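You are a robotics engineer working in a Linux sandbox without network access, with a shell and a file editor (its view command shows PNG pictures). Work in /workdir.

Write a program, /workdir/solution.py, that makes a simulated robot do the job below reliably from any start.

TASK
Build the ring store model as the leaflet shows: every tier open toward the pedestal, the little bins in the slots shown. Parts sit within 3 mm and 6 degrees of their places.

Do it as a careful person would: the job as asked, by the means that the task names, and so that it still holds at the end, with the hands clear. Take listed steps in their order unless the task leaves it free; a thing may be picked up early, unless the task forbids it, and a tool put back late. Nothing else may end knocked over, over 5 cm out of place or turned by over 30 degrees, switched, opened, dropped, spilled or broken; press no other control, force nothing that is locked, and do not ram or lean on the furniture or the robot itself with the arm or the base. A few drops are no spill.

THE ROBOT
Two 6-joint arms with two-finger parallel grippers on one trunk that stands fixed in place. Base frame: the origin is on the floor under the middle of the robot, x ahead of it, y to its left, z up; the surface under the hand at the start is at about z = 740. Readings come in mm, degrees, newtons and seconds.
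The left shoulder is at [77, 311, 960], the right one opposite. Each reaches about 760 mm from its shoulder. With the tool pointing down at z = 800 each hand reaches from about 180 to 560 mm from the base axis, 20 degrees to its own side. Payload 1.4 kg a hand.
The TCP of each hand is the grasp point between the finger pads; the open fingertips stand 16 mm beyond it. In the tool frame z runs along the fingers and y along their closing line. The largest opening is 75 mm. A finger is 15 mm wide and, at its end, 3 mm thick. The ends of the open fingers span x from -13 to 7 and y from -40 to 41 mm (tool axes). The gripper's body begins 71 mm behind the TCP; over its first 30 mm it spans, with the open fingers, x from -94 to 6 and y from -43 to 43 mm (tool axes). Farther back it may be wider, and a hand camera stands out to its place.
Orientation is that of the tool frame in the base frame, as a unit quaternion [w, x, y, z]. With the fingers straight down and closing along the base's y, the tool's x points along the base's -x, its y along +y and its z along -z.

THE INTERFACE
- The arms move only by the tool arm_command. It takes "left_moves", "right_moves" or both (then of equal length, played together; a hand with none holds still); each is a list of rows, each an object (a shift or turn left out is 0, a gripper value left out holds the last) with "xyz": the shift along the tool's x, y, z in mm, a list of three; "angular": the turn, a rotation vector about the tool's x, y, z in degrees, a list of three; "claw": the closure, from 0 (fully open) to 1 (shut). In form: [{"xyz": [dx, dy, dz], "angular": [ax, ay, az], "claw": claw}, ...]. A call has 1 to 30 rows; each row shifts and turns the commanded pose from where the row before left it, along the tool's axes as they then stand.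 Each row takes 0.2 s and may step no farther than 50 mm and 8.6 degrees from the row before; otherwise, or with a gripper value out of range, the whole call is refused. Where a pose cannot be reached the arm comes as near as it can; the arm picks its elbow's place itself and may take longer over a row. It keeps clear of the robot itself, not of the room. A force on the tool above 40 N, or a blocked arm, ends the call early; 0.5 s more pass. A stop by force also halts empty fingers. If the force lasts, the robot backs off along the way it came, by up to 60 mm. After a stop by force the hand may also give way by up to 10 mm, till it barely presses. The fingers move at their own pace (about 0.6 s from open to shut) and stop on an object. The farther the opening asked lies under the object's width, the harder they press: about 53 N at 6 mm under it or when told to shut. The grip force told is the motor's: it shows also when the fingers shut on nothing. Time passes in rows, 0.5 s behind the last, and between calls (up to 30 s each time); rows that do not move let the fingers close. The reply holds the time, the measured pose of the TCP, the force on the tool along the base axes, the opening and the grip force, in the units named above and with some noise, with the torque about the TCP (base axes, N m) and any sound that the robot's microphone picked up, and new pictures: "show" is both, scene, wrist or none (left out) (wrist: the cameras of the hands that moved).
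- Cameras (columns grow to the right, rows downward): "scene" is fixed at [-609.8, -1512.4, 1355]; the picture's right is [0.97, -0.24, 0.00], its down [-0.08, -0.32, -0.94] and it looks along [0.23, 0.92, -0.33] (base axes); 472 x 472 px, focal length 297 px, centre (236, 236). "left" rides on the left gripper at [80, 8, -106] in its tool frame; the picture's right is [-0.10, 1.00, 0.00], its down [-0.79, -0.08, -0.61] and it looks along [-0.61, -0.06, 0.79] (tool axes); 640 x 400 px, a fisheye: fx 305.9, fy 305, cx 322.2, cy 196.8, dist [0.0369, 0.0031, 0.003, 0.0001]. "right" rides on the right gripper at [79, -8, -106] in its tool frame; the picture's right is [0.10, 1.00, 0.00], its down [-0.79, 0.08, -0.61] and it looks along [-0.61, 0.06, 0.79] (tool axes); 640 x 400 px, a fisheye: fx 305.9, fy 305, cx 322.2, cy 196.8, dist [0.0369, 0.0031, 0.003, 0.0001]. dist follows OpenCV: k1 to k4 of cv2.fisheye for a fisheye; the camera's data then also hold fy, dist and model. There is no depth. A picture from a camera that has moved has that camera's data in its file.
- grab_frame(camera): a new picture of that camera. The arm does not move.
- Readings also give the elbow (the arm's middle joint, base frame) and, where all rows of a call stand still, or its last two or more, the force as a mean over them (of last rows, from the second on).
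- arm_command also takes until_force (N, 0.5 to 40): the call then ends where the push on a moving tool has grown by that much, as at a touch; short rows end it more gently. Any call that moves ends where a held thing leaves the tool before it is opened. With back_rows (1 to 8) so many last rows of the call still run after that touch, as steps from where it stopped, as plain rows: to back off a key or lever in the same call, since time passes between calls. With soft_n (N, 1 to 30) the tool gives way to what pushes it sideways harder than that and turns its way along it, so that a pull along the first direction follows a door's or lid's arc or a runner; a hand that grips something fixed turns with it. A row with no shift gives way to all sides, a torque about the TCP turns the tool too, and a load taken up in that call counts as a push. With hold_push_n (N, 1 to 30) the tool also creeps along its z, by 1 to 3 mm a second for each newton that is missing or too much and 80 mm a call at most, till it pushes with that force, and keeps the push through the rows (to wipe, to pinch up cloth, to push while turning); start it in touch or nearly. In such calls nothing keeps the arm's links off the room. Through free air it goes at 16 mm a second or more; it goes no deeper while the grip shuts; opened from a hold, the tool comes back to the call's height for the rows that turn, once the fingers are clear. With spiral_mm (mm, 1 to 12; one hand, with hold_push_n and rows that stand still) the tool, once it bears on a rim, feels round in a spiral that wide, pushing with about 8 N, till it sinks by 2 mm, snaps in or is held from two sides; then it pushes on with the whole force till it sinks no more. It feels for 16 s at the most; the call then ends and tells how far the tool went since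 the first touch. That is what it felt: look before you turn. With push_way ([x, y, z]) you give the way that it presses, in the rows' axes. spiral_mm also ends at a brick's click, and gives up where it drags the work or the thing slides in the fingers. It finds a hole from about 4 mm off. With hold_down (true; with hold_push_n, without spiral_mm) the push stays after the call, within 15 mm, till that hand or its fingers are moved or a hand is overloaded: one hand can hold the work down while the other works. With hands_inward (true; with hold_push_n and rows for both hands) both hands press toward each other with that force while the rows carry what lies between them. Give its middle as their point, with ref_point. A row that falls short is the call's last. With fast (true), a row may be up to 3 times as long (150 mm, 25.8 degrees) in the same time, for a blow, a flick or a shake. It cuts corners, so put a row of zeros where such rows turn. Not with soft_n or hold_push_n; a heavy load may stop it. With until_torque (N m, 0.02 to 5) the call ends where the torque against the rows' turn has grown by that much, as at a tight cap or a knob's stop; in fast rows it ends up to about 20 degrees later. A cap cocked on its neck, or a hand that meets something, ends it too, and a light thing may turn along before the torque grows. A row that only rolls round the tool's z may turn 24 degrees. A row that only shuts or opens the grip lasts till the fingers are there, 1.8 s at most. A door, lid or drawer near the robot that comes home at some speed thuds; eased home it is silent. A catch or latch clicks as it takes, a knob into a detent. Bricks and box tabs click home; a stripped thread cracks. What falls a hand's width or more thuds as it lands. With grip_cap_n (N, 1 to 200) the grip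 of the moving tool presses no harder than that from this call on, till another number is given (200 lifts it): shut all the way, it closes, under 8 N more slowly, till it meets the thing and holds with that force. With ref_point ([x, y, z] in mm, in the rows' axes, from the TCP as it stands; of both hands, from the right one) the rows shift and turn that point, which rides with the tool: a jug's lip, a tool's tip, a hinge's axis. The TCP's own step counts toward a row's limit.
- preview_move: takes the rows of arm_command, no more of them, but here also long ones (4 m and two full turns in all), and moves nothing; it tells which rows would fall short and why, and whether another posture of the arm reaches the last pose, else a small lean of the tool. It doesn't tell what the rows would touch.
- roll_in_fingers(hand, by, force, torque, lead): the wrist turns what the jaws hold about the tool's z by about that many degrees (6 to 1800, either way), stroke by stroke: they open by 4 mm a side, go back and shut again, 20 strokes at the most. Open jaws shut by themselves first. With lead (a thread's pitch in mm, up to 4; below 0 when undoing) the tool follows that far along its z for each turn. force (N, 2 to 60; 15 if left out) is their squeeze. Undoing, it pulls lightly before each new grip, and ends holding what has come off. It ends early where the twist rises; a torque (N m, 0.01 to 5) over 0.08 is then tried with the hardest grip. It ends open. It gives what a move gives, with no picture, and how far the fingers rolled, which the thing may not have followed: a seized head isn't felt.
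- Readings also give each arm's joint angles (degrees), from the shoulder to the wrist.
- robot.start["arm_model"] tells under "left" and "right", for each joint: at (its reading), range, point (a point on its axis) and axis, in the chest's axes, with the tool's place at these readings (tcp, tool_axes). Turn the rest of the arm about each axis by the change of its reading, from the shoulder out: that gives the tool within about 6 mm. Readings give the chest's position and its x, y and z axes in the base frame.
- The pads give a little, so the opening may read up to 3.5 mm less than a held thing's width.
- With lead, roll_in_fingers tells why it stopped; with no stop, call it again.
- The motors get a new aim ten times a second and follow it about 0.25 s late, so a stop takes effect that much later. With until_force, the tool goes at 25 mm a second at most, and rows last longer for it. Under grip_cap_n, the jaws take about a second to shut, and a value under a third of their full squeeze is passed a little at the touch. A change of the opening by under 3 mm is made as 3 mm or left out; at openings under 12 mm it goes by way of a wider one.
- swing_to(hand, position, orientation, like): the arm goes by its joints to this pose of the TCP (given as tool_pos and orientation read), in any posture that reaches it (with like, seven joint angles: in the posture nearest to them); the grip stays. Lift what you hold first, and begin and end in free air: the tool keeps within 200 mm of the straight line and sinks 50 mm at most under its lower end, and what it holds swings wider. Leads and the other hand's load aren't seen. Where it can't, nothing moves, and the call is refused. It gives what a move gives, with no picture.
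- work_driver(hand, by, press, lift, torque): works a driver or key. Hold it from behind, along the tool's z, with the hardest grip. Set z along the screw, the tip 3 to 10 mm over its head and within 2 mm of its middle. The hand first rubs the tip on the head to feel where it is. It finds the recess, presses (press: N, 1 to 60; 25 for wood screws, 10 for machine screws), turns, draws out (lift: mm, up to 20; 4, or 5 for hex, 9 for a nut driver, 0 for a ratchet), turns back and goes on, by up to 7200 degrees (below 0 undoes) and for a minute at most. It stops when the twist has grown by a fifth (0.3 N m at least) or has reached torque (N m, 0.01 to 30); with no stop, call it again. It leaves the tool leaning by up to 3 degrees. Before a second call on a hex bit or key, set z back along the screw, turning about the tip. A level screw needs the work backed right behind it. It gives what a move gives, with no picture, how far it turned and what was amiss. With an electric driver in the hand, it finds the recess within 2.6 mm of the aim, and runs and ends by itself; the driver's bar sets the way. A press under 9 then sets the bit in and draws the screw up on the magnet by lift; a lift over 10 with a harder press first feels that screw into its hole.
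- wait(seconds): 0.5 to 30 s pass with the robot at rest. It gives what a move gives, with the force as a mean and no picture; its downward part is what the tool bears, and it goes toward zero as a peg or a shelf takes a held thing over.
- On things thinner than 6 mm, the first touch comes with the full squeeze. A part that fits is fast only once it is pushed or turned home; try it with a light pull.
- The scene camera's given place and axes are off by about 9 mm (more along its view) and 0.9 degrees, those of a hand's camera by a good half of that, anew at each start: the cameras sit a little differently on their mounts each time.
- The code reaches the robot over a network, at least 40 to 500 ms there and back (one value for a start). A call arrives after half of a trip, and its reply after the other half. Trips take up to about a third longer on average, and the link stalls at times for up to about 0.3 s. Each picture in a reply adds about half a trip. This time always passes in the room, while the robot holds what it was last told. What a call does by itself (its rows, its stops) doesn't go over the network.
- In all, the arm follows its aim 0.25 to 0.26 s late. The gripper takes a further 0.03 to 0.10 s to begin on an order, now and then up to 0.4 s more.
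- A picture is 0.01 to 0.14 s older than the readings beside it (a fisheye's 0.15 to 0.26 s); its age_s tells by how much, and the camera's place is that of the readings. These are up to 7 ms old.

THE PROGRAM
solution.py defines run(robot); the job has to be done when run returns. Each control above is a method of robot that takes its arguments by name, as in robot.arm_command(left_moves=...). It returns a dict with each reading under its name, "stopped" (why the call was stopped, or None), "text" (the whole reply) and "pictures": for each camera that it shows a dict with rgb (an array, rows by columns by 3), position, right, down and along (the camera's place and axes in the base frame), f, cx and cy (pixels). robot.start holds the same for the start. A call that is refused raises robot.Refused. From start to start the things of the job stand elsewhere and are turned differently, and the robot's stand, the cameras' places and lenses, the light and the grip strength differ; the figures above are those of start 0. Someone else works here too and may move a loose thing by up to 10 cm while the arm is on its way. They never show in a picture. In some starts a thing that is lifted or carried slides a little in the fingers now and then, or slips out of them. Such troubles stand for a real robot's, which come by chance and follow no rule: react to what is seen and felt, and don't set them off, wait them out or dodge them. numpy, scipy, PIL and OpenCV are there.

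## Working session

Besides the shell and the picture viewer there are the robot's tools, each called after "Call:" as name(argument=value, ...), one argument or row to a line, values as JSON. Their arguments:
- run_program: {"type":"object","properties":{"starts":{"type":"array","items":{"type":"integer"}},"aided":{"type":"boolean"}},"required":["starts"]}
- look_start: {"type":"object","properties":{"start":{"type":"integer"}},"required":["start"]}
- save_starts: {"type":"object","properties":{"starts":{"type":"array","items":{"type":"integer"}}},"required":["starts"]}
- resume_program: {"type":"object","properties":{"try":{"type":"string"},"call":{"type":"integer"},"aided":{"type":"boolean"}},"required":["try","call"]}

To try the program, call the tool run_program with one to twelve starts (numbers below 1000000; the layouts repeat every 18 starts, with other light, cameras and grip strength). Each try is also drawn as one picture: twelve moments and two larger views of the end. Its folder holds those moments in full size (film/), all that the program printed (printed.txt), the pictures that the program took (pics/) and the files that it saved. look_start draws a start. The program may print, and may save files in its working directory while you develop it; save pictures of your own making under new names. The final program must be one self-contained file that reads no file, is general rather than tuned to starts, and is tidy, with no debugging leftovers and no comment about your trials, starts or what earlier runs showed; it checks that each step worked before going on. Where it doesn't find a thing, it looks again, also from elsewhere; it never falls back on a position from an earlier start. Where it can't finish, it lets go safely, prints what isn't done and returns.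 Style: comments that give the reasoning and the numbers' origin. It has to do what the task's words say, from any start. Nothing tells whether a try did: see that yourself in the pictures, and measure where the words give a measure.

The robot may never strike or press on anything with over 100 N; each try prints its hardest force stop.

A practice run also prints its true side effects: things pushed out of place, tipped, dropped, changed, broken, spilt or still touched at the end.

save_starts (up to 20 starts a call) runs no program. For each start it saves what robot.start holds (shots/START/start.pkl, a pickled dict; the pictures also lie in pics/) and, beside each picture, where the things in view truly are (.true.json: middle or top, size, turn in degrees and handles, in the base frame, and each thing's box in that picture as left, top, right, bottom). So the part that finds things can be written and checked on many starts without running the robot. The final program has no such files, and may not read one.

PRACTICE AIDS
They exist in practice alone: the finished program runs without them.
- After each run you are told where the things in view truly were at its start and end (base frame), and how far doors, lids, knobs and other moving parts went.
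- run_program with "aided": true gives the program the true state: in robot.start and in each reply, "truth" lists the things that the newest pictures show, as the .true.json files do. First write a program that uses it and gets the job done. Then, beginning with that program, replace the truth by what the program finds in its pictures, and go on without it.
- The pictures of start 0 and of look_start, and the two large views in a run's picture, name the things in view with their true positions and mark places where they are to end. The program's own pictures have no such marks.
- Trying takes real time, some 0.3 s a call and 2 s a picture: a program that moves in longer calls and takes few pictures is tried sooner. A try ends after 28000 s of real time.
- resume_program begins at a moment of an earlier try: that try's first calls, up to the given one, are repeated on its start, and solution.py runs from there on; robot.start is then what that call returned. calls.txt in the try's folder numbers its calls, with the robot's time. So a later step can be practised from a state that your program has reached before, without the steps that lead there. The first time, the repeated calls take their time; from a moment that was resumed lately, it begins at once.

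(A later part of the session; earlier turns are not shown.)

```bash
cd /workdir; cat src/55_plan.py; cat dev/hooks.py dev/stub.py dev/stat.py dev/replay.py
```

```text
# ---------------------------------------------------------------------------
# Planning: which arm takes a part, how, and by which way
# ---------------------------------------------------------------------------

HOVER = 60.0        # height from which the hand looks at a part before it comes down
LOW_HOVER = 32.0    # the least such height, at which the fingertips just clear the part
BIN_RISE = 58.0     # a bin has to come in over its tier's studs

# `hand` is the hand's pose in the part's frame. The fingers come down in the pose `pick` at the opening `entry`
# and meet the part at `width` on their way to `aim`: they either shut on it or spread against a bin's walls.
Grasp = namedtuple("Grasp", "hand pick entry width aim cost balls")


# Where a fallen part can be pinched: the closing axis, the width, and x, y and z of points in its upright frame.
PINCHES = {"tier": [(0, 58, [0], (-16, 0, 16), (6, 20, 33)), (1, 44, (-24.5, 24.5), [0], (10, 30)),
                    (2, 39, (-24.5, 24.5), [0], [19.5])],
           "bin": [(0, 36, [0], (-19, 0, 19), [24]), (0, 33, [0], (-17, 0, 17), [8]),
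                   (1, 55, (-10, 0, 10), [0], [24]), (1, 52, (-9, 0, 9), [0], [8])],
           "sign": [(0, 60, [0], [0], (5, 22, 38)), (1, 5, (-21, 21), [0], [38])],
           "pedestal": [(0, 31, [0], [0], [44])],
           "figure": [(0, 18, [0], [-11.9], [66.8]), (0, 18, [0], [23.7], [72]), (1, 48, [0], [4.2], [67]),
                      (0, 26, [0], [0], [16]), (1, 26, [0], [0], [16])]}
LEAN = {"tier": 24, "bin": 12, "sign": 14, "pedestal": 20, "figure": 8}      # about half of what would tip each over


def clear_of(shape, hand, opening):
    """Whether the open hand gets to a pose from straight above without touching the shape."""
    balls = hand_balls(opening)
    points = apply(hand, balls[:, :3]) + np.arange(0, 66, 5)[:, None, None] * UP
    return (shape.depth(points.reshape(-1, 3)).reshape(-1, len(balls)) > balls[:, 3] + balls[:, 4]).all()


@lru_cache(maxsize=None)
def grasps_of(kind):
    grasps = []

    def add(point, yaws, pad, width, play, cost, pitches=(-30, -20, -10, 0, 10, 20, 25, 30, 35, 40, 45, 50), skew=0):
        """`pad(pitch)` is the point of the finger pads, in tool x and z, that goes to `point`.

        With a skew the hand comes down askew, and the closing fingers turn the part into line.
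        """
        entry, aim = min(width + 2 * play, OPEN), 0 if play > 0 else width + 12
        for yaw, pitch, turn in product(yaws, pitches, {skew, -skew}):
            x, z = pad(pitch)
            hand, pick = (shift(*point) @ hand_down(yaw + a, pitch) @ shift(-x, 0, -z) for a in (0, turn))
            balls = hand_balls(entry, width).copy()
            if play < 0:    # what is inside the bin can touch nothing else
                balls[apply(hand, balls[:, :3])[:, 2] < 31, 3] = -50
            # Steep hands keep the camera clear of things and give it the better view.
            grasps.append(Grasp(hand, pick, entry, width, aim, cost + ((pitch - 10) / 45) ** 2, balls))

    def tip(ahead):
        return lambda pitch: (-1 + ahead(pitch) * np.cos(pitch * RAD), 16 - ahead(pitch) * np.sin(pitch * RAD))

    far = (40, 45, 50)
    if kind == "tier":
        add((0, 0, 36), (90, -90), lambda pitch: (-7, 0), 58, 8, 0)
        for side in (-1, 1):
            add((0, 16 * side, 33), (-90 * side,), lambda pitch: (-3, 6), 58, 8, 0.8, far)
            add((24.5 * side, 0, 30), (0, 180), lambda pitch: (-3, 6), 44, 8, 0.8)
    elif kind == "bin":
        # A finger flares to one side, so its tip stands off the middle to leave equal room at the rim.
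        add((0, 0, 14), (90, -90), tip(lambda pitch: 0.31 * pitch - 6), 16, -7.5, 0, range(-15, 46, 5))
        add((0, 0, 25), (90, -90), lambda pitch: (-3, 6), 37, 10, 1)
        add((0, 0, 25), (0, 180), lambda pitch: (-3, 6), 56, 9, 1)
        add((0, 0, 25), (90, -90), lambda pitch: (-3, 6), 37, 17, 2, far, skew=22)
    elif kind == "beam":
        for angle, x in ((-35, 18), (-35, 0), (-17.5, 0), (0, 0), (17.5, 0), (35, 0), (35, -18)):
            point = apply(shift(0, -164.7, 0) @ rot(2, angle), [x, 165.8 if angle % 35 else 164.7, 9])
            add(point, (angle, angle + 180), lambda pitch: (-1.5, 13), 9, 9, (abs(angle) + abs(x)) / 50)
            add(point + 4 * UP, (angle, angle + 180), lambda pitch: (-1.5, 13), 9, 22, 4, far, skew=30)
    elif kind == "sign":
        add((0, 0, 38), (90, -90), lambda pitch: (-3, 6), 60, 7.5, 0)
        add((0, 0, 36), (0, 180), lambda pitch: (-3, 6), 5, 10, 0.7)
        add((0, 0, 36), (0, 180), lambda pitch: (-3, 6), 5, 22, 2, far, skew=25)
    elif kind == "pedestal":
        add((0, 0, 46), range(0, 360, 15), lambda pitch: (-3, 6), 31, 10, 0)
    elif kind == "figure":
        add((0, -11.9, 66.8), (90, -90), lambda pitch: (-4, 4), 18, 10, 0)
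        add((0, 4.2, 67), (0, 180), lambda pitch: (-3, 6), 48, 8, 0.8)
        add((0, 24, 73), (-90,), lambda pitch: (-2, 8), 18, 10, 1.5, np.arange(25, 45, 1.5))      # for the longest reach
        add((0, -11.9, 66.8), (90, -90), lambda pitch: (-4, 4), 18, 22, 2, far, skew=20)
    else:
        part, rest = RESTS[kind]
        for axis, width, *spots in PINCHES[part]:
            yaw = np.arctan2(rest[1, axis], rest[0, axis]) / RAD
            for x, y, z in apply(rest, list(product(*spots))) if abs(rest[2, axis]) < 0.2 else ():
                # 12 mm keep the fingertips off the table; the higher the point, the freer the hand.
                pinch = (x, y, max(z, 12)), (yaw + 90, yaw - 90), lambda pitch: (-1.5, 9), width
                cost = (SHAPES[kind].high[2] - z) / 50
                add(*pinch, 8 if part == "tier" else 10, cost, (-50, -45, -40, -35, -30, 0, 20, 35, 40, 45, 50, 55, 60))
                if width < 40 and part != "tier":
                    add(*pinch, 19, cost + 2, (30, 45), skew=25)
        grasps = [grasp for grasp in grasps if clear_of(SHAPES[kind], grasp.pick, grasp.entry)]
    return grasps


@lru_cache(maxsize=None)
def hand_balls(*openings):
    """Balls that fill the wrist and the hand at these openings: tool x, y, z, radius, and the room each needs."""
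    balls = [(x, y, -70, 16, 7) for x in (-86, -58, -30, -3) for y in (-46, -16, 16, 46)]
    balls += [(-44, 0, -110, 33, 7), (-44, 0, -140, 33, 7), (-44, 0, -170, 42, 7)]
    balls += [(85, y, -113, 22, 7) for y in (-8, 8)] + [(55, 0, -115, 14, 7), (25, 0, -115, 14, 7)]
    for z, count in ((14.3, 2), (5, 3), (-5, 4), (-17, 4), (-30, 4), (-44, 5)):
        near, far, thick = (np.interp(-z, -FINGER_CUTS[:, 0], FINGER_CUTS[:, k]) for k in (1, 2, 3))
        for x, radius in zip(np.linspace(near - thick / 2, far + thick / 3, count), np.linspace(1 / 2, 1 / 3, count) * thick):
            balls += [(x, side * (opening / 2 + radius), z, radius, 2) for side in (-1, 1) for opening in openings]
    return np.array(balls)


class Room:
    """Distances to the table and to the things on it, each taken as solid from its top down.

    A pose that is clear of them is also clear all the way up from there.
    """

    LEVELS = TABLE_Z + np.r_[0:60:3, 60:160:4, 160:290:16].astype(np.float32)

    def __init__(self, things, low=(100, -850), high=(950, 750), cell=4.0):
        self.low, self.cell = np.array(low, float), cell
        self.size = np.ceil((np.array(high) - low) / cell).astype(int)
        tops = np.full(self.size, TABLE_Z, np.float32)
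        for thing in things:
            planes = thing.shape.planes @ inverse(thing.pose)
            for corners, faces in zip(thing.shape.solids, thing.shape.faces):
                cells = self.cells(apply(thing.pose, corners))
                (i0, j0), (i1, j1) = cells.min(0), cells.max(0) + 1
                xy = self.low + cell * np.moveaxis(np.mgrid[i0:i1, j0:j1], 0, -1)
                up, free = planes[faces, 2], -xy @ planes[faces, :2].T - planes[faces, 3]
                z = (free + 0.5 * cell * np.sqrt(np.abs(1 - up * up))) / np.where(np.abs(up) < 1e-4, 1e-4, up)
                top, bottom = z[..., up > -1e-4].min(-1), z[..., up <= -1e-4].max(-1)
                tops[i0:i1, j0:j1] = np.maximum(tops[i0:i1, j0:j1], np.where(top > bottom, top, 0))
        self.across = np.zeros((*self.size, len(self.LEVELS)), np.float32)
        for k, level in enumerate(self.LEVELS[:-1]):
            self.across[..., k + 1] = cv2.distanceTransform(np.uint8(tops <= level + 0.5), cv2.DIST_L2, 5).clip(0, 999) * cell

    @classmethod
    def about(cls, things, pose):
        """A finer one for the reach of a hand round one place."""
        near = [thing for thing in things if gap(thing.pose, pose) < 300 + thing.shape.radius]
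        return cls(near, pose[:2, 3] - 300, pose[:2, 3] + 300, 2.0)

    def cells(self, points):
        return np.rint((points[..., :2] - self.low) / self.cell).astype(int).clip(0, self.size - 1)

    def distance(self, points):
        i, j = np.moveaxis(self.cells(points), -1, 0)
        above = (points[..., 2:].astype(np.float32) - self.LEVELS).clip(0)
        return np.sqrt((self.across[i, j] ** 2 + above ** 2).min(-1))


def body_distance(points):
    """Distance to the robot's own cross beam, shoulders and mast, at the size at which its controller avoids them."""
    x, y, z = np.moveaxis(points, -1, 0)
    beam = np.linalg.norm(np.stack([x - 165, np.abs(y) - 505, z - 868]).clip(0), axis=0)
    shoulders = np.hypot((np.hypot(x - 60, np.abs(y) - 300) - 65).clip(0), (z - 980).clip(0))
    return np.minimum(np.minimum(beam, shoulders), np.hypot(x, y) - 70)


def leeway(arm, q, balls, room):
    """For joint angles: the least room that any ball has, as a multiple of what it must have."""
    def placed(T):
        return (balls[..., :3] @ T[..., :3, :3].swapaxes(-1, -2)) + T[..., None, :3, 3]

    true = placed(arm.hand_at(q))
    body = np.minimum(body_distance(true), body_distance(placed(tool_pose(arm.side, q))))
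    return np.minimum((room.distance(true) - balls[..., 3]) / balls[..., 4], (body - balls[..., 3]) / 5).min(-1)


def rate(arm, hands, balls, rise, room):
    """Cost of each hand pose (by part pose and grasp): 0 is easy, infinite is impossible."""
    q = np.stack([arm.joints_for(hands), arm.joints_for(shift(0, 0, rise) @ hands)])
    slack, reached = joint_room(q).min(0), joint_room(q, LEAST_BEND).min(0) > 1
    costs = np.where(reached, (1 - slack / 25).clip(0) ** 2 + 4 * (slack < 1), np.inf)
    i, j = np.nonzero(reached)
    if room is not None and len(i):
        free = leeway(arm, q[0, i, j], balls[j], room)
        costs[i, j] += np.where(free > 1, 1.5 * (1 - (free - 1) / 3).clip(0) ** 2, np.inf)
    return costs


def polar(side, turn, radius, z, pitch, twist):
    """A hand pose about the shoulder's axis; a turn above 0 swings it toward the robot's middle."""
    return shift(60, 300 * side, z) @ rot(2, -side * turn) @ shift(radius, 0, 0) @ hand_down(-side * twist, pitch)


def route(arm, goal, balls, room):
    """Corners of a way to the goal's joint readings: straight up, across by the joints and straight down."""
    ups = [arm.column(arm.hand_at(q), 200, 25) for q in (arm.links, goal)]
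    # Drawn in to this posture, the hand and what it holds pass over the finished model.
    drawn_in = arm.joints_for(polar(arm.side, 0, 330, 1010, 5, 0))[1:4]
    # On the way the hand trails and cuts corners, so it needs more room than at rest.
    balls = np.c_[balls[:, :4], np.full(len(balls), 22)]

    @lru_cache(maxsize=None)
    def free(a, b):
        count = int(np.abs(np.subtract(a, b)).max() / 1.5) + 2
        return leeway(arm, np.linspace(a, b, count), balls, room).min()

    ways = []
    for i, j in product((0, 1, 2, 4, 6, 8), repeat=2):
        a, b = ups[0][i], ups[1][j]
        over_a, over_b = (np.r_[q[0], drawn_in, q[4:]] for q in (a, b))
        for corners in ([a, b], [a, over_a, b], [a, over_b, b], [a, over_a, over_b, b]):
            length = 25 * (i + j) + 5 * np.linalg.norm(np.diff(corners, axis=0), axis=1).sum() + 30 * len(corners)
            ways.append((length, i, j, list(map(tuple, corners))))
    best = 0.25, None
    for _, i, j, corners in sorted(ways):
        room_left = min(free(a, b) for a, b in zip(corners, corners[1:]))
        if room_left > best[0] + 0.05:
            best = room_left, [*ups[0][1:i + 1], *np.repeat(corners, 2, 0)[:-1], *ups[1][j::-1]]
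        if room_left > 1:
            break
    if best[1] is None:
        raise Setback(f"no free way for the {arm.name} arm")
    return best[1]


# A move leaves a thing at `goal` as this `kind`; `place` names a place on the model, or is None on the table.
Move = namedtuple("Move", "cost thing arm grasp goal kind place")


class Planner:
    """Chooses the next move. `things` is everything on the table, built or loose; `model` is what will stand."""

    def __init__(self, arms, things, model):
        self.arms, self.things, self.model = arms, things, model
        # The table's edges are not measured; it is there wherever the kit lay.
        corners = np.vstack([apply(t.pose, t.shape.corners)[:, :2] for t in things if t.kind != "leaflet"])
        self.table = ConvexHull(corners).equations

    def without(self, *some):
        return [thing for thing in self.things if thing not in some]

    def options(self, grasps, poses, room, picking=False, rise=LOW_HOVER):
        """Costs by pose, arm and grasp."""
        hands = np.array([grasp.pick if picking else grasp.hand for grasp in grasps])
        balls = np.array([grasp.balls for grasp in grasps])
        blocks = np.array_split(poses, 1 + len(poses) * len(grasps) // (1000 if room else 20000))      # to spare memory
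        return np.vstack([np.stack([rate(arm, block[:, None] @ hands, balls, rise, room) for arm in self.arms], 1)
                          for block in blocks])

    def picks(self, thing, among=None):
        """Costs of picking a thing up, by arm and grasp; grasps like one that has failed cost more."""
        room, grasps = Room.about(among or self.without(thing), thing.pose), grasps_of(thing.kind)
        costs = self.options(grasps, thing.pose[None], room, True)[0] + [grasp.cost for grasp in grasps]
        for arm, failed in thing.failed:
            turns = [np.linalg.norm(grasp.hand[:3, :3] - failed.hand[:3, :3]) for grasp in grasps]
            costs[self.arms.index(arm)] += 1.5 * (1 - np.array(turns) / 0.5).clip(0)
        return costs

    def building(self, loose, goals):
        """The best move toward having one of the loose things at one of the goals (poses by the place's name)."""
        kind, ends = loose[0].kind, []
        for place, goal in goals.items():
            poses = goal @ rot(2, np.arange(0, 360, max(SYMMETRY.get(kind, 360), 15)))
            rise = BIN_RISE if kind == "bin" else LOW_HOVER
            costs = self.options(grasps_of(kind), poses, Room.about(self.things, goal), rise=rise)
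            if kind in ("bin", "beam"):     # a camera that looks straight down on these cannot tell their height
                costs += [1.5 * (grasp.hand[2, 0] > 0.1) for grasp in grasps_of(kind)]
< truncated lines 263-274 >
...ind].pose), RESTS[kind].pose @ inverse(lying)
            if tilt > tilt_of(lying) - 45:
                continue
            spots = self.spots(kind, room, 50)
            for angle in np.linspace(0, LEAN[thing.part], 3):
                lean = from_vector(np.r_[0, 0, 0, angle * unit(np.cross(tip[:3, 2], UP))])
                lean = raised(lean, -apply(lean, SHAPES[kind].corners)[:, 2].min())
                hands, shape = [lean @ tip @ grasp.hand for grasp in grasps], SHAPES[kind].placed(lean)
                some = [g for g, hand in enumerate(hands)
                        if abs(hand[2, 1]) < 0.2 and tilt_of(hand) > 115 and clear_of(shape, hand, grasps[g].entry)]
                costs = np.full((len(spots), 2, len(grasps)), np.inf)
                if some:
                    costs[..., some] = self.options([grasps[g] for g in some], spots @ lean @ tip, room)
                    costs += np.linalg.norm(spots[:, :2, 3] - thing.pose[:2, 3], axis=1)[:, None, None] / 600
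                    ends.append((costs.min(0) + angle / 15 + tilt / 30, spots[costs.argmin(0)] @ lean, kind, None))
        return self.best_move([thing], ends)

    def best_move(self, loose, ends):
        """Each of the `ends` has, by arm and grasp, the costs and poses of setting a thing there; then kind and place."""
        picks, moves = {thing: self.picks(thing) for thing in loose}, []
        for thing, (costs, poses, kind, place) in product(loose, ends):
            a, g = np.unravel_index((picks[thing] + costs).argmin(), costs.shape)
            moves.append(Move(picks[thing][a, g] + costs[a, g], thing, self.arms[a], grasps_of(thing.kind)[g],
                              poses[a, g], kind, place))
        best = min(moves, key=lambda move: move.cost)
        if best.cost > 2.5:
            onward = np.min([end[0] for end in ends], 0)
            easiest = sorted(loose, key=lambda thing: picks[thing].min())[:3]
            best = min([best] + [self.relay(thing, picks[thing], onward) for thing in easiest], key=lambda move: move.cost)
        if best.cost == np.inf:
            best = min([best] + [move for thing in loose for move in self.clearing(thing)], key=lambda move: move.cost)
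        return best

    def clearing(self, thing):
        """Moves that take a loose neighbour out of the hand's way to the thing."""
        for other in self.without(thing):
            if other.loose and gap(other.pose, thing.pose) < 170 + other.shape.radius:
                if self.picks(thing, self.without(thing, other)).min() < np.inf:
                    yield self.relay(other, self.picks(other), 0, thing)

    def rescue(self):
        """A move for a loose thing that the growing model would put out of the hands' reach, if there is one."""
        fixed = [thing for thing in self.things if not thing.loose]
        for thing in self.without(*fixed):
            if gap(thing.pose, fixed[0].pose) < 350 and self.picks(thing, fixed + self.model).min() > 4:
                move = self.relay(thing, self.picks(thing), 0)
                if move.cost < np.inf:
                    return move
        return None

    def spots(self, kind, room, step=30):
        """Poses on the table with 25 mm of room all round."""
        shape, points = SHAPES[kind], grid((230, -640), (620, 600), step, TABLE_Z)
        turns = rot(2, np.arange(0, SYMMETRY.get(kind, 360), 15))
        poses = (np.array([shift(*point) for point in points])[:, None] @ turns).reshape(-1, 4, 4)
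        outline = apply(poses, shape.corners[ConvexHull(shape.corners[:, :2]).vertices])
        inner = apply(poses, shape.points[::len(shape.points) // 25])
        i, j = np.moveaxis(room.cells(np.concatenate([outline, inner], 1)), -1, 0)
        on_table = (outline[..., :2] @ self.table[:, :2].T + self.table[:, 2]).max((1, 2)) < 0
        return poses[on_table & (room.across[i, j, 1].min(1) > 25)]

    def relay(self, thing, picks, onward, shunned=None):
        """A move to a spot on the table from which the thing can be taken in a better way."""
        room, grasps = Room(self.without(thing) + self.model, cell=3.0), grasps_of(thing.kind)
        poses = self.spots(thing.kind, room, 30 if thing.kind == thing.part else 60)
        if shunned:
            poses = poses[np.linalg.norm(poses[:, :2, 3] - shunned.pose[:2, 3], axis=1) > 200 + thing.shape.radius]
        onward = onward + np.array([grasp.cost for grasp in grasps])
        extra = 1 + thing.moves / 2 + np.linalg.norm(poses[:, :2, 3] - thing.pose[:2, 3], axis=1) / 600
        # Reach alone is quick to rate; only the best spots are then checked for room.
        for check in (None, room):
            costs = self.options(grasps, poses, check)
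            # Where no spot serves at once, one that can be taken in many ways leads on to another.
            variety = 12 - 4 * np.isfinite(costs).mean((1, 2))
            total = (costs + picks).min((1, 2)) + np.minimum((costs + onward).min((1, 2)), variety) + extra
            best = np.argsort(total)[:120]
            poses, costs, total, extra = poses[best], costs[best], total[best], extra[best]
        a, g = np.unravel_index((costs[0] + picks).argmin(), picks.shape)
        return Move(total[0], thing, self.arms[a], grasps[g], poses[0], thing.kind, None)

    def refuge(self, arm):
        """A spot to set down what an arm holds; as the last choice, the one that it came from."""
        room = Room(self.without(arm.load) + self.model, cell=3.0)
        poses = self.spots(arm.load.kind, room)
        costs = rate(arm, poses[:, None] @ inverse(arm.held), arm.grasp.balls[None], LOW_HOVER, room)[:, 0]
        costs += np.linalg.norm(poses[:, :2, 3] - arm.hand[:2, 3], axis=1) / 600
        return poses[costs.argmin()] if np.isfinite(costs).any() else arm.origin

    def views(self, point, count, distance=170):
        """Up to `count` empty arms and joint readings that show a point from different sides, beside the fingertips."""
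        arms = [arm for arm in self.arms if not arm.load]
        yaws, pitches = np.array(list(product(range(0, 360, 20), (-15, 0, 15, 30, 45)))).T
        hands = np.array([shift(*point) @ hand_down(*angles) @ shift(-10, 0, -distance) for angles in zip(yaws, pitches)])
        balls = hand_balls(OPEN) + [0, 0, 0, 15, 0]
        room = Room(self.things)
        costs = np.array([rate(arm, hands[:, None], balls[None], 0, room)[:, 0] for arm in arms]) + np.abs(pitches) / 60
        for _ in range(count):
            a, i = np.unravel_index(costs.argmin(), costs.shape)
            if costs[a, i] < np.inf:
                yield arms[a], arms[a].joints_for(hands[i])
            costs += 3 * (1 - np.abs(wrap(yaws - yaws[i])) / 100).clip(0)
# dev wrapper: logging, overlays, state saving
exec(open('/workdir/dev/dev.py').read())
LOG=open('log.txt','w'); IMS=[]; CALLS=[0]; T0=time.time()
def log(*a): print(*a,file=LOG,flush=True)
class Counting:
    def __init__(s,r): s.r=r; s.start=r.start; s.Refused=r.Refused
    def __getattr__(s,n):
        f=getattr(s.r,n)
        def g(**k):
            CALLS[0]+=1; r=f(**k); x=[l for l in r['text'].split('\n') if not l.startswith(('left_','right_','chest','t:','left j','right j','stops so far','head pan'))]
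            if x: log('    call',CALLS[0],x)
            return r
        return g
def gname(arm,g):
    H=g.hand; return f"{arm.name[0].upper()}w{g.width}y{wrap(yaw_of(H@rot(1,180))):.0f}p{np.arcsin(-H[2,0])/RAD:.0f}{'' if np.allclose(H,g.pick) else 'S'}"
def wrapm(cls,name,after=None,before=None):
    f=getattr(cls,name)
    def g(s,*a,**k):
        b=before(s,*a,**k) if before else None
        r=f(s,*a,**k)
        if after: after(s,r,b,*a,**k)
        return r
    setattr(cls,name,g)
def state(b):
    return dict(call=CALLS[0],steps=b.steps and [[tuple(p) for p in s] for s in b.steps],things=[(t.kind,t.pose,t.place,[]) for t in b.things],table=b.planner.table,
        arms=[{k:getattr(a,k) for k in('errors','eye','sag','way','aim')} for a in b.arms])
def restore(b,S):
    CALLS[0]=S['call']; b.steps=[[Place(*p) for p in s] for s in S['steps']]
    for k,T,p,f in S['things']: t=Thing(k,T); t.place,t.failed=p,f; b.things.append(t)
    b.base=b.things[0]; b.planner=Planner(b.arms,b.things,[Thing(p.kind,b.base.pose@p.pose) for s in b.steps for p in s]); b.planner.table=S['table']
    for a,d in zip(b.arms,S['arms']): a.__dict__.update(d)
NM=[0]
def flush():
    if IMS: os.makedirs('m',exist_ok=True); mosaic(IMS[-16:],4,f'm/{NM[0]:03d}.jpg'); IMS.clear()
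def pre_carry(b,m):
    flush(); NM[0]=CALLS[0]; os.makedirs('st',exist_ok=True); pickle.dump(state(b),open(f'st/{CALLS[0]}.pkl','wb'))
    log(f"== call {CALLS[0]} real {time.time()-T0:.0f} {m.thing.kind} {to_vector(m.thing.pose)[[0,1,5]].round()} {gname(m.arm,m.grasp)} cost {m.cost:.1f} -> {m.place or to_vector(m.goal)[[0,1,5]].round()} {m.kind[len(m.thing.part):]}")
wrapm(Builder,'carry',before=pre_carry)
def shot(p,groups,text,crop='1.7'): IMS.append(label(draw(p,groups,crop,380),f'{CALLS[0]} {text}'))
REC=[]
def rec(b,p,tag,**k): REC.append(dict(tag=tag,call=p.call,given=p.given,h=p.arm.name,pose=p.pose,eye=p.arm.eye,w=p.arm.width,things=[(t.kind,t.pose,t.place) for t in b.things],**k))
_pi=Picture.__init__
def pinit(p,arm): _pi(p,arm); p.call=CALLS[0]; p.given=[round(float(x),1) for x in arm.reply['pictures'][arm.name]['position']]; p.width=arm.width
Picture.__init__=pinit
_sight=Builder.sight
def sight(b,p,t,off):
    old=t.pose; rec(b,p,'sight',i=b.things.index(t),off=off)
    try: return _sight(b,p,t,off)
    finally:
        m=match(p,t.kind,t.pose,b.items(t)); log(f'  sight {m:.2f} moved',to_vector(inverse(old)@t.pose)[[0,1,2,5]].round(1)); shot(p,[([t.item],b.items(t))],f'sight {m:.2f}','1.7' if m>.25 else '4')
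Builder.sight=sight
LAST={}
def post_load(b,r,old,p,others): LAST['load']=(match(p,p.arm.load.kind,p.hand@p.arm.held,others),to_vector(p.arm.held@inverse(old))); rec(b,p,'load',i=b.things.index(p.arm.load),old=old,held=p.arm.held); r or shot(p,[([(p.arm.load.shape,p.hand@p.arm.held)],[])],f"load {LAST['load'][0]:.2f}",'2.5')
wrapm(Builder,'sight_load',post_load,lambda b,p,o:p.arm.held)
_track=track
def track(*a,**k): LAST['fit']=_track(*a,**k); return LAST['fit']
def post_site(b,site,_,p,goal,others,*x):
    built=[(t.shape,site@t.pose) for t in b.things if t.place or t is b.base]; score=Edges(p,built,others).match('grey'); a=p.arm; rec(b,p,'site',goal=goal,site=site); LAST['site']=site,score
    if a.load:
        rel=to_vector(inverse(site@goal)@others[0][1]).round(1); log(f"  {CALLS[0]} rel {rel} site {to_vector(inverse(goal)@site@goal)[:3].round(1)} {score:.2f} load {LAST['load'][0]:.2f} {LAST['load'][1][[0,2,4]].round(1)} f {a.force.round()}")
        shot(p,[(others,built),(built,others)],f'{rel[:3]}')
wrapm(Builder,'sight_site',post_site)
wrapm(Offset,'__init__',lambda o,r,_,k,g,T:LAST.__setitem__('off',((o.aside,o.highest,o.turn),to_vector(inverse(g)@T))))
def post_sits(b,r,_,p,t,goal,site,n):
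    log('  sits',r,np.array(LAST['off'][0]).round(1),LAST['off'][1][[0,1,2,5]].round(1),f"site {LAST['site'][1]:.2f}"); shot(p,[([t.item],[(Shape([box(-900,900,-900,900,-900,900)],spacing=900),t.pose)])],f'done {r}','2.2')
wrapm(Builder,'sits',post_sits)
_print=print
def print(*a,**k):
    _print(*a,**k)
    if 'file' not in k: _print('!!',*a,file=LOG,flush=True)
wrapm(Arm,'grip',lambda a,r,_,o,**k:log('  grip',o,a.width,a.reply[a.name+'_finger_force']))
_cand=candidates
def candidates(kind,count,pictures,known,area):
    t=time.time(); r=_cand(kind,count,pictures,known,area)
    if SEEK[0] and r: x=max(r,key=lambda t:t.match); log(f'   cand {kind} {to_vector(x.pose)[[0,1,2,5]].round()} {x.match:.2f} n{len(x.sightings)} {time.time()-t:.0f}s')
    return r
SEEK=[0]
def post_seek(b,t,_,part,near=None):
    SEEK[0]=0; log(f' seek {part} {CALLS[0]} ->',t and (t.kind,to_vector(t.pose)[[0,1,2,5]].round(),round(t.match,2)))
    for s in t.sightings if t else (): shot(s.picture,[([(t.shape,s.pose)],b.items(t))],f'seek {s.match:.2f}','2.5')
wrapm(Builder,'seek',post_seek,lambda b,*a,**k:SEEK.__setitem__(0,1))
def dev_run(robot,resume=None,then=None):
    b=Builder(Counting(robot))
    try:
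        if resume: restore(b,pickle.load(open(resume,'rb')))
        else:
            b.survey(); log('survey',round(time.time()-T0),[(t.kind,round(t.match,2)) for t in b.things])
        (then or Builder.build)(b)
    except Exception as e:
        import traceback; log(traceback.format_exc()); print('EXC',repr(e))
    pickle.dump(REC,open('rec.pkl','wb')); flush(); print('calls',CALLS[0],'real',round(time.time()-T0),'missing',[p.name for s in b.steps for p in b.missing(s)][:3])
TRACE=[]
_cmd=Arm.command
def command(a,aims,opening=None,look=False,**k):
    e=dict(call=CALLS[0]+1,h=a.name,q0=a.q.copy(),aim0=a.aim.copy(),aims=np.array(aims),lag=a.sag.copy(),way=a.way.copy(),share=a.errors[6:12].copy(),load=a.load and a.load.kind,by=sys._getframe(1).f_code.co_name); TRACE.append(e)
    try: return _cmd(a,aims,opening,look,**k)
    finally: e.update(q=a.q.copy(),f=a.force.copy(),w=a.width)
Arm.command=command
_dev_run=dev_run
def dev_run(*a,**k):
    _dev_run(*a,**k); pickle.dump(TRACE,open('trace.pkl','wb'))
exec(open('/workdir/dev/hooks.py').read())
def run(robot): dev_run(robot)
import sys,re,glob,pickle
for d in sorted(sum([glob.glob(f'/workdir/runs/{a}*') for a in sys.argv[1:]],[])):
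    L=open(d+'/log.txt').read().split('== call ')[1:]; out=[]
    try: T=pickle.load(open(d+'/trace.pkl','rb'))
    except Exception: continue
    starts=[int(b.split()[0]) for b in L]+[10**6]
    for b,a,e in zip(L,starts,starts[1:]):
        h=b.split('\n')[0]; m=re.match(r'\d+ real \d+ (.*?) \[.*\] (\S+) cost (\S+) -> (.*)',h)
        n=len(re.findall(r'\n  sight',b)); rel=len(re.findall(r' rel ',b))
        down=sum(1 for t,u in zip(T[1:],T) if a<t['call']<=e and t['by']=='go_on' and t['load'] and u['by']!='go_on')
        g=re.sub(r'y-?\d+','',m[2]); s=re.findall(r'Setback: (.*)\.',b)
        out.append(f"{a}:{m[1][:2]}{'>' if m[4].startswith('[') else ''}{g}"+(f'/p{n//2}' if n>3 else '')+(f'/d{down}' if down>1 else '')+(f'/r{rel}' if rel>2*down+3 else '')+('!' if s else ''))
    print(d.split('/')[-1],' '.join(out))
exec(open('/workdir/dev/dev.py').read())
from PIL import Image
_st=pickle.load(open('/workdir/shots/0/start.pkl','rb'))
def recs(d): return pickle.load(open(f'/workdir/runs/{d}/rec.pkl','rb'))
@lru_cache(None)
def index(d): return [(f[:-5],np.array(json.load(open(f))['position']),int(os.path.basename(f).split('_')[0])) for f in glob.glob(f'/workdir/runs/{d}/pics/*t.json')]
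def repic(d,e):
    f=min(index(d),key=lambda x:np.linalg.norm(x[1]-(e.get('given') or e['pose'][:3,3]))+(0 if 'given' in e else .5*abs(x[2]-e['call']*1.11)))[0]
    j=json.load(open(f+'.json')); a=Arm(Fake(_st),e['h']); a.eye=e['eye']; a.width=e['w']
    a.reply={'pictures':{e['h']:dict(j,rgb=np.array(Image.open(f+'.png').convert('RGB')))}}
    p=Picture(a); p.pose=e['pose']; return p
```

```bash
cd /workdir; sed -n 255,280p src/55_plan.py; cat dev/beamx.py | head -40; cat dev/rep.py; cat dev/dev.py | head -40
```

```text
        """The best move toward having one of the loose things at one of the goals (poses by the place's name)."""
        kind, ends = loose[0].kind, []
        for place, goal in goals.items():
            poses = goal @ rot(2, np.arange(0, 360, max(SYMMETRY.get(kind, 360), 15)))
            rise = BIN_RISE if kind == "bin" else LOW_HOVER
            costs = self.options(grasps_of(kind), poses, Room.about(self.things, goal), rise=rise)
            if kind in ("bin", "beam"):     # a camera that looks straight down on these cannot tell their height
                costs += [1.5 * (grasp.hand[2, 0] > 0.1) for grasp in grasps_of(kind)]
            ends.append((costs.min(0), poses[costs.argmin(0)], kind, place))
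        return self.best_move(loose, ends)

    def righting(self, thing):
        """The best move toward standing a fallen thing up.

        The hand can tip it by about a quarter turn at a time; set down with a lean, it falls the rest of the way.
        """
        room, grasps, ends = Room(self.without(thing) + self.model, cell=3.0), grasps_of(thing.kind), []
        lying = RESTS[thing.kind].pose
        for kind in KINDS[thing.part]:
            tilt, tip = tilt_of(RESTS[kind].pose), RESTS[kind].pose @ inverse(lying)
            if tilt > tilt_of(lying) - 45:
                continue
            spots = self.spots(kind, room, 50)
            for angle in np.linspace(0, LEAN[thing.part], 3):
                lean = from_vector(np.r_[0, 0, 0, angle * unit(np.cross(tip[:3, 2], UP))])
                lean = raised(lean, -apply(lean, SHAPES[kind].corners)[:, 2].min())
exec(open('/workdir/dev/hooks.py').read())
np.set_printoptions(suppress=True,precision=1,linewidth=170,floatmode='fixed')
OUT=open('out.txt','w')
def out(*a): _print(*a,file=OUT,flush=True)
def then(b):
    beam=[t for t in b.things if t.kind=='beam'][0]; m=b.next_move('beam',b.missing(b.steps[6])); a=m.arm; goal=m.goal; out(gname(a,m.grasp))
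    b.pick(a,beam,m.grasp); site=np.eye(4); rng=np.random.default_rng(1)
    def measure(p):
        nonlocal site
        b.sight_load(p,b.items(beam,move=site)); site=b.sight_site(p,goal,[(beam.shape,p.hand@a.held)])
        return to_vector(inverse(site@goal)@p.hand@a.held)
    rel=lambda q:to_vector(inverse(site@goal)@a.hand_at(q)@a.held)
    measure(b.hover(a,goal@inverse(a.held),50))
    for n in range(30):
        want=site@goal@shift(*rng.uniform(-1,1,2),5.5)@rot(2,rng.uniform(-.4,.4))
        q=a.sunk(a.joints_for(want@inverse(a.held)),-9); c0=CALLS[0]
        a.line_up(a.hand_at(q),20,1.0); r=measure(a.command([a.aim],look=True)); pred=rel(a.sunk(a.links,r[2]-5.5))
        r2=measure(a.sink(r[2]+PRESS,look=True)); f=a.force.round()
        r3=measure(a.sink(3,look=True)) if r2[2]>1.5 else r2
        out(n,CALLS[0]-c0,'pred',pred[[0,1,3,4,5]],'got',r2,f[2],'then',r3[2:5],'IN' if r3[2]<1.5 else '')
        a.follow([a.sunk(a.links,r3[2]-16)],4)
def run(robot): dev_run(robot,'/workdir/runs/027_start8/st/404.pkl',then)
class F:
    def __init__(s,p): s.p='/workdir/'+p; s.s=open(s.p).read()
    def __call__(s,a,b):
        assert s.s.count(a)==1,(s.s.count(a),a)
        s.s=s.s.replace(a,b); open(s.p,'w').write(s.s)
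import os; os.environ["OMP_NUM_THREADS"]=os.environ["OPENBLAS_NUM_THREADS"]="1"
import glob,pickle,json,sys,os,time
for _f in sorted(glob.glob('/workdir/src/[1-9]*.py')): exec(compile(open(_f).read(),_f,'exec'))
exec(open('/workdir/dev/draw.py').read())
class Fake:
    def __init__(s,r): s.start=r
def truth(s):
    th={}
    for f in glob.glob(f'/workdir/shots/{s%18}/pics/*.true.json'):
        for t in json.load(open(f))['things']: th[(t['name'],tuple(t['centre']))]=t
    out=[]
    for t in th.values():
        k=t['name'].split()[1]; T=upright(*t['centre'][:2],PLATE_Z if k=='base' else TABLE_Z,t['yaw'])
        out.append((k,T@shift(0,5.5,0) if k=='tier' else T))
    return out
def loadsurvey(d):
    L=pickle.load(open(d+'/survey.pkl','rb')); st=pickle.load(open('/workdir/shots/0/start.pkl','rb')); arms={h:Arm(Fake(st),h) for h in SIDES}
    def pic(e):
        a=arms[e['h']]; a.q=e['q']; a.aim=e['q']+e['lag']; a.width=e['w']; a.reply={'pictures':{e['h']:e['pic']}}; return Picture(a)
    P=[pic(e) for e in L[2:]]
    for a in arms.values(): a.eyescore=calibrate_eye(a,[p for p in P if p.arm is a])
    return arms,P
SURV={int(d.split('start')[1]):d for d in sorted(glob.glob('/workdir/runs/*')) if os.path.exists(d+'/survey.pkl')}
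def calibrated(s):
    arms,P=loadsurvey(SURV[s]); arms=list(arms.values()); S=[x for x in map(sight_base,P) if x]
    base=Thing('base',levelled(max(S,key=lambda x:x.count).pose,PLATE_Z),S); m=calibrate(arms,[base],P); return arms,P,base,m
cv2.setNumThreads(1)
```

```bash
cd /workdir; python dev/stat.py 036 037 038 | cut -c1-600; df -h /workdir | tail -1; du -sh runs
```

```text
036_start27 24:tiLw58p10 40:tiLw58p10 53:tiLw44p25 69:biRw16p10/d4 102:biLw16p10/d2 121:tiLw58p10 135:tiLw58p20 157:tiLw44p25 176:biRw16p15/d2 199:bi>Rw16p10 211:biLw16p20/d2 231:tiLw58p10 245:tiLw44p20 263:ti>Lw58p10 274:tiRw58p20 295:biRw16p15 313:biRw16p15/d2 333:bi>Rw56p45 348:biLw16p15 365:beLw9p-10/d15/r47 477:siLw5p50! 562:si>Rw60p10 575:siLw5p50 594:peRw31p50/d2 616:fi>Rw18p10 628:fi>Rw18p10 639:fi>Rw18p10 650:fi>Rw18p10 662:fi>Rw18p10 673:fi>Rw18p10 684:fi>Rw18p10 695:fi>Rw18p10 706:fi>Rw18p10 717:fi>Rw18p10 728:fi>Rw18p10 739:fi>Rw18p10 750:fi>Rw18p10 761:fi>Rw18p10 772:fi>Rw18p10 78
036_start28 24:tiLw58p10 41:tiLw58p35 58:tiLw58p40 77:biRw16p10/d2 96:biLw16p40/d2 122:tiLw58p10 139:tiLw58p45 157:tiLw44p25 172:biRw16p10/d2 193:biRw16p15/d2 212:tiLw58p10 226:tiLw44p30 246:ti>Lw44p25/p2 262:tiLw58p45 275:biRw16p10 291:biRw16p25 304:bi>Rw56p25 315:biLw16p45/p2/d2 341:beLw9p30 360:siRw5p25 374:peRw31p50/p3 402:fi>Rw48p45 415:fiLw18p-10
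036_start29 24:bi>Rw37p40S 38:tiLw58p20 52:tiLw58p25/p2 76:tiRw44p20 94:biRw16p10 110:biRw16p10/d2 131:tiLw58p20 146:tiLw58p25 160:tiRw44p25 178:biRw16p10/d2 195:biRw16p-5 211:tiLw44p25 229:tiLw44p-10 245:ti>Lw58p45 259:tiRw58p20 279:biRw16p15 294:bi>Rw16p45 307:biRw16p15/d2 327:si>Rw60p25 338:bi>Rw37p45S 351:biLw16p25/d2 376:be>Lw9p45S 390:beLw9p30/p3 416:siRw5p45 429:peRw31p25 445:fiRw48p45
036_start30 24:tiRw58p10 44:tiLw58p30 63:tiRw58p35 83:biRw16p10/d3 109:biRw16p25/d2 132:tiLw58p30 148:tiLw58p40 166:ti>Lw58p0 178:tiRw58p25 194:biRw16p10 211:biRw16p25 227:tiLw58p45 246:tiLw44p20 268:tiLw58p45/p4 299:biRw16p30 321:bi>Rw16p-10 333:biRw16p10 349:bi>Rw16p-10 360:biRw16p30 379:beLw9p30 398:siRw5p20 416:peRw31p10! 423:peRw31p10 438:fiRw18p0
036_start31 24:bi>Lw37p-20 35:ti>Lw44p-10 48:tiLw58p10 61:tiLw58p30 80:tiRw58p-20! 101:tiRw58p-20 119:biRw16p10 136:biRw16p10 157:tiLw58p20 172:tiRw58p40 193:tiLw58p30! 214:ti>Lw58p-30! 230:tiLw58p35 253:biRw16p10 270:biRw16p10 287:tiRw44p-10/p4 326:ti>Lw58p-10! 339:ti>Lw58p0 351:tiRw58p10 370:ti>Lw44p25 384:tiLw58p35 400:biRw16p0 419:biLw16p-5 435:bi>Rw56p-30 448:biRw16p10 466:beLw9p20 493:siRw5p-10/p2 519:peRw31p10 541:fiRw48p0
036_start35 24:tiLw58p10 42:tiLw58p10 55:tiLw58p0 70:biRw16p10 86:biRw16p25/d3 109:tiLw58p0! 117:tiLw58p10 136:tiLw58p-10 153:tiLw58p-10 170:biRw16p20 187:biRw16p30 203:tiLw58p35 220:tiLw58p10 236:tiLw58p0 249:biRw16p-5/d2 272:bi>Rw56p35 284:biRw16p25 298:bi>Rw56p20 309:biRw16p35 325:be>Lw9p20 339:beLw9p10 354:siRw60p20 368:peRw31p35 381:fiRw18p10
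037_start27 29:tiLw58p10 45:tiLw58p10 59:tiLw44p25 80:biRw16p10 94:biLw16p10 109:tiLw58p10 122:tiLw58p20 142:tiLw44p25 162:biRw16p15/d2 180:bi>Rw16p10 192:biLw16p15 209:tiLw58p10 225:tiLw44p20 247:ti>Lw58p10 259:tiRw58p20/p2 285:biRw16p15 299:biRw16p15/d2 317:bi>Rw56p45 329:biLw16p15 347:beLw9p30 366:si>Rw60p0 379:siLw5p50/d2 402:peRw31p50 421:fi>Rw18p10 434:fiRw18p36
037_start36 30:tiLw58p20! 40:tiLw58p20 53:tiRw58p30 69:tiLw58p30/d2 93:biRw16p30 111:biLw16p10/d2 132:tiLw44p20 149:ti>Lw58p10 161:tiLw58p35 179:ti>Lw58p10 191:tiLw58p30 209:biRw16p40/d2 232:biRw16p30/d3 257:tiLw58p20 277:ti>Lw58p0 289:tiLw58p40 305:ti>Lw58p45/p2 323:tiLw58p35 343:bi>Rw16p10 356:biLw16p40/d2 376:bi>Rw16p10 389:biLw16p30 409:bi>Rw16p10 422:biRw16p45/d2 448:beLw9p30 468:siRw60p20/d2 491:peRw31p10 505:fi>Rw18p10 516:fiRw18p20
037_start37 84:pe>Lw31p45/p2 102:ti>Rw58p50! 108:ti>Rw58p35! 116:ti>Lw58p0! 122:ti>Rw58p55! 130:ti>Lw58p-30! 134:ti>Rw58p20! 139:ti>Rw58p60! 147:ti>Rw58p40! 155:ti>Rw58p20! 163:ti>Lw58p-30/p2! 186:ti>Rw58p50! 195:ti>Rw58p35! 203:ti>Rw58p60! 211:ti>Lw58p-30! 217:ti>Rw58p20! 225:ti>Lw58p0/p3! 247:ti>Rw58p50! 252:ti>Rw58p35! 259:ti>Lw58p0/p2! 269:ti>Rw58p20/p2! 296:ti>Rw58p50! 304:ti>Rw58p35! 312:ti>Rw58p60! 320:ti>Rw58p20!
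037_start45 29:tiLw58p10 45:tiLw58p10 57:tiLw44p25 78:biRw16p10 92:biLw16p10 109:tiLw58p10 121:tiLw58p20 145:tiLw44p25 163:biRw16p15/d2 181:bi>Rw16p10 192:biLw16p15! 205:biLw16p25 220:tiLw58p10 235:tiLw44p20 252:ti>Lw58p10 265:tiRw58p20 289:biRw16p15 303:biRw16p15 320:bi>Rw56p45 335:biLw16p15/d2 357:beLw9p0/d5/r18 404:si>Rw60p0 416:siLw5p50! 433:si>Rw60p0 445:siLw5p50/d2 472:peRw31p45 497:fi>Rw18p10 511:fiRw18p36
038_start37 81:pe>Lw31p45 94:tiLw58p30 119:tiLw58p35 140:tiLw58p40/d2 169:biRw16p20 186:biRw16p40 205:tiLw44p20 227:ti>Lw58p10 240:tiRw58p30 255:ti>Lw58p10 269:tiRw58p35 286:biRw16p25 302:biRw16p40 323:tiLw58p-10 349:ti>Lw44p35 362:tiLw58p45 382:ti>Lw44p40 396:tiLw58p40 415:biRw16p40 435:biRw16p40/d2 457:bi>Rw56p45 471:biRw16p35 487:beLw9p35 508:siRw60p20 524:peLw31p10 538:fiRw18p10
038_start38 24:ti>Rw44p-20 37:tiRw58p10 50:tiRw58p10 67:tiRw58p0 87:biRw16p10/d2 106:biRw16p10/d3 132:tiRw58p-10 150:tiRw58p35 166:tiRw44p20 186:biRw16p10 201:biRw16p10/d2 220:tiRw58p45 237:tiLw44p40 258:ti>Lw58p10 269:tiRw58p20 289:biRw16p10 305:biRw16p10 323:bi>Rw56p-20 337:biRw16p-5/d2 358:be>Lw9p-10/p4! 385:be>Lw9p35 400:beRw9p0/d5/r16 444:siRw60p-10 463:peRw31p-10 482:fiRw18p0
038_start39 32:tiLw58p10 49:tiRw58p25 66:tiLw58p25 87:biRw16p10/d2 107:biRw16p30 125:tiLw58p10 141:tiRw44p10 159:tiLw44p30 178:biRw16p10/d2 201:biRw16p25/d2 227:tiLw58p-10 248:tiLw44p30 272:ti>Lw44p40 285:tiLw58p35 301:biRw16p-5/d2 323:biRw16p35 338:bi>Rw56p25 349:biRw16p40/p2/d2 373:beLw9p20 387:siRw60p20 407:peRw31p10/p2 425:fiLw18p20
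038_start40 25:tiRw58p10 39:tiRw58p-10 52:tiRw58p35 69:biRw16p10 85:biRw16p5/d2 105:tiRw44p20 118:tiRw44p-10! 130:tiRw44p10 146:tiRw58p45 164:biRw16p5 180:biRw16p5/d2 199:tiLw44p45 213:ti>Lw58p10 225:tiRw58p20 244:ti>Lw58p-10 256:tiRw58p20/p2 279:biRw16p15 295:biRw16p5 311:biRw16p15/d2 330:beLw9p40/d6/r47! 482:be>Lw9p0 495:beRw9p25 510:siRw5p20 525:peRw31p10 539:fiRw18p40
038_start41 25:tiRw58p10 39:tiRw58p-10 53:tiRw44p20 67:biRw16p10 82:biRw16p10 96:tiLw44p25 113:tiRw44p40 129:tiRw44p25 148:biRw16p10/d2 168:biRw16p10 185:tiRw44p30 199:tiRw44p0
038_start42 25:tiLw58p10 38:tiLw58p35 52:tiLw58p40 74:biRw16p15 88:biRw16p30/d2 110:tiLw58p0 127:tiLw58p40/p3 152:tiLw44p30 173:biRw16p20 189:biRw16p25 203:tiLw58p-10! 216:tiLw58p-10 233:ti>Lw58p10 247:tiRw58p25 263:ti>Lw58p0 276:tiRw58p30 294:bi>Rw16p0 306:biRw16p25 322:bi>Rw16p-10 333:biRw16p30 348:bi>Rw56p30 360:biRw16p35 376:beLw9p20 396:siRw60p20 412:peRw31p10 425:fiRw18p10
/dev/vda        252G  5.1G   77G   7% /
3.5G	runs
```

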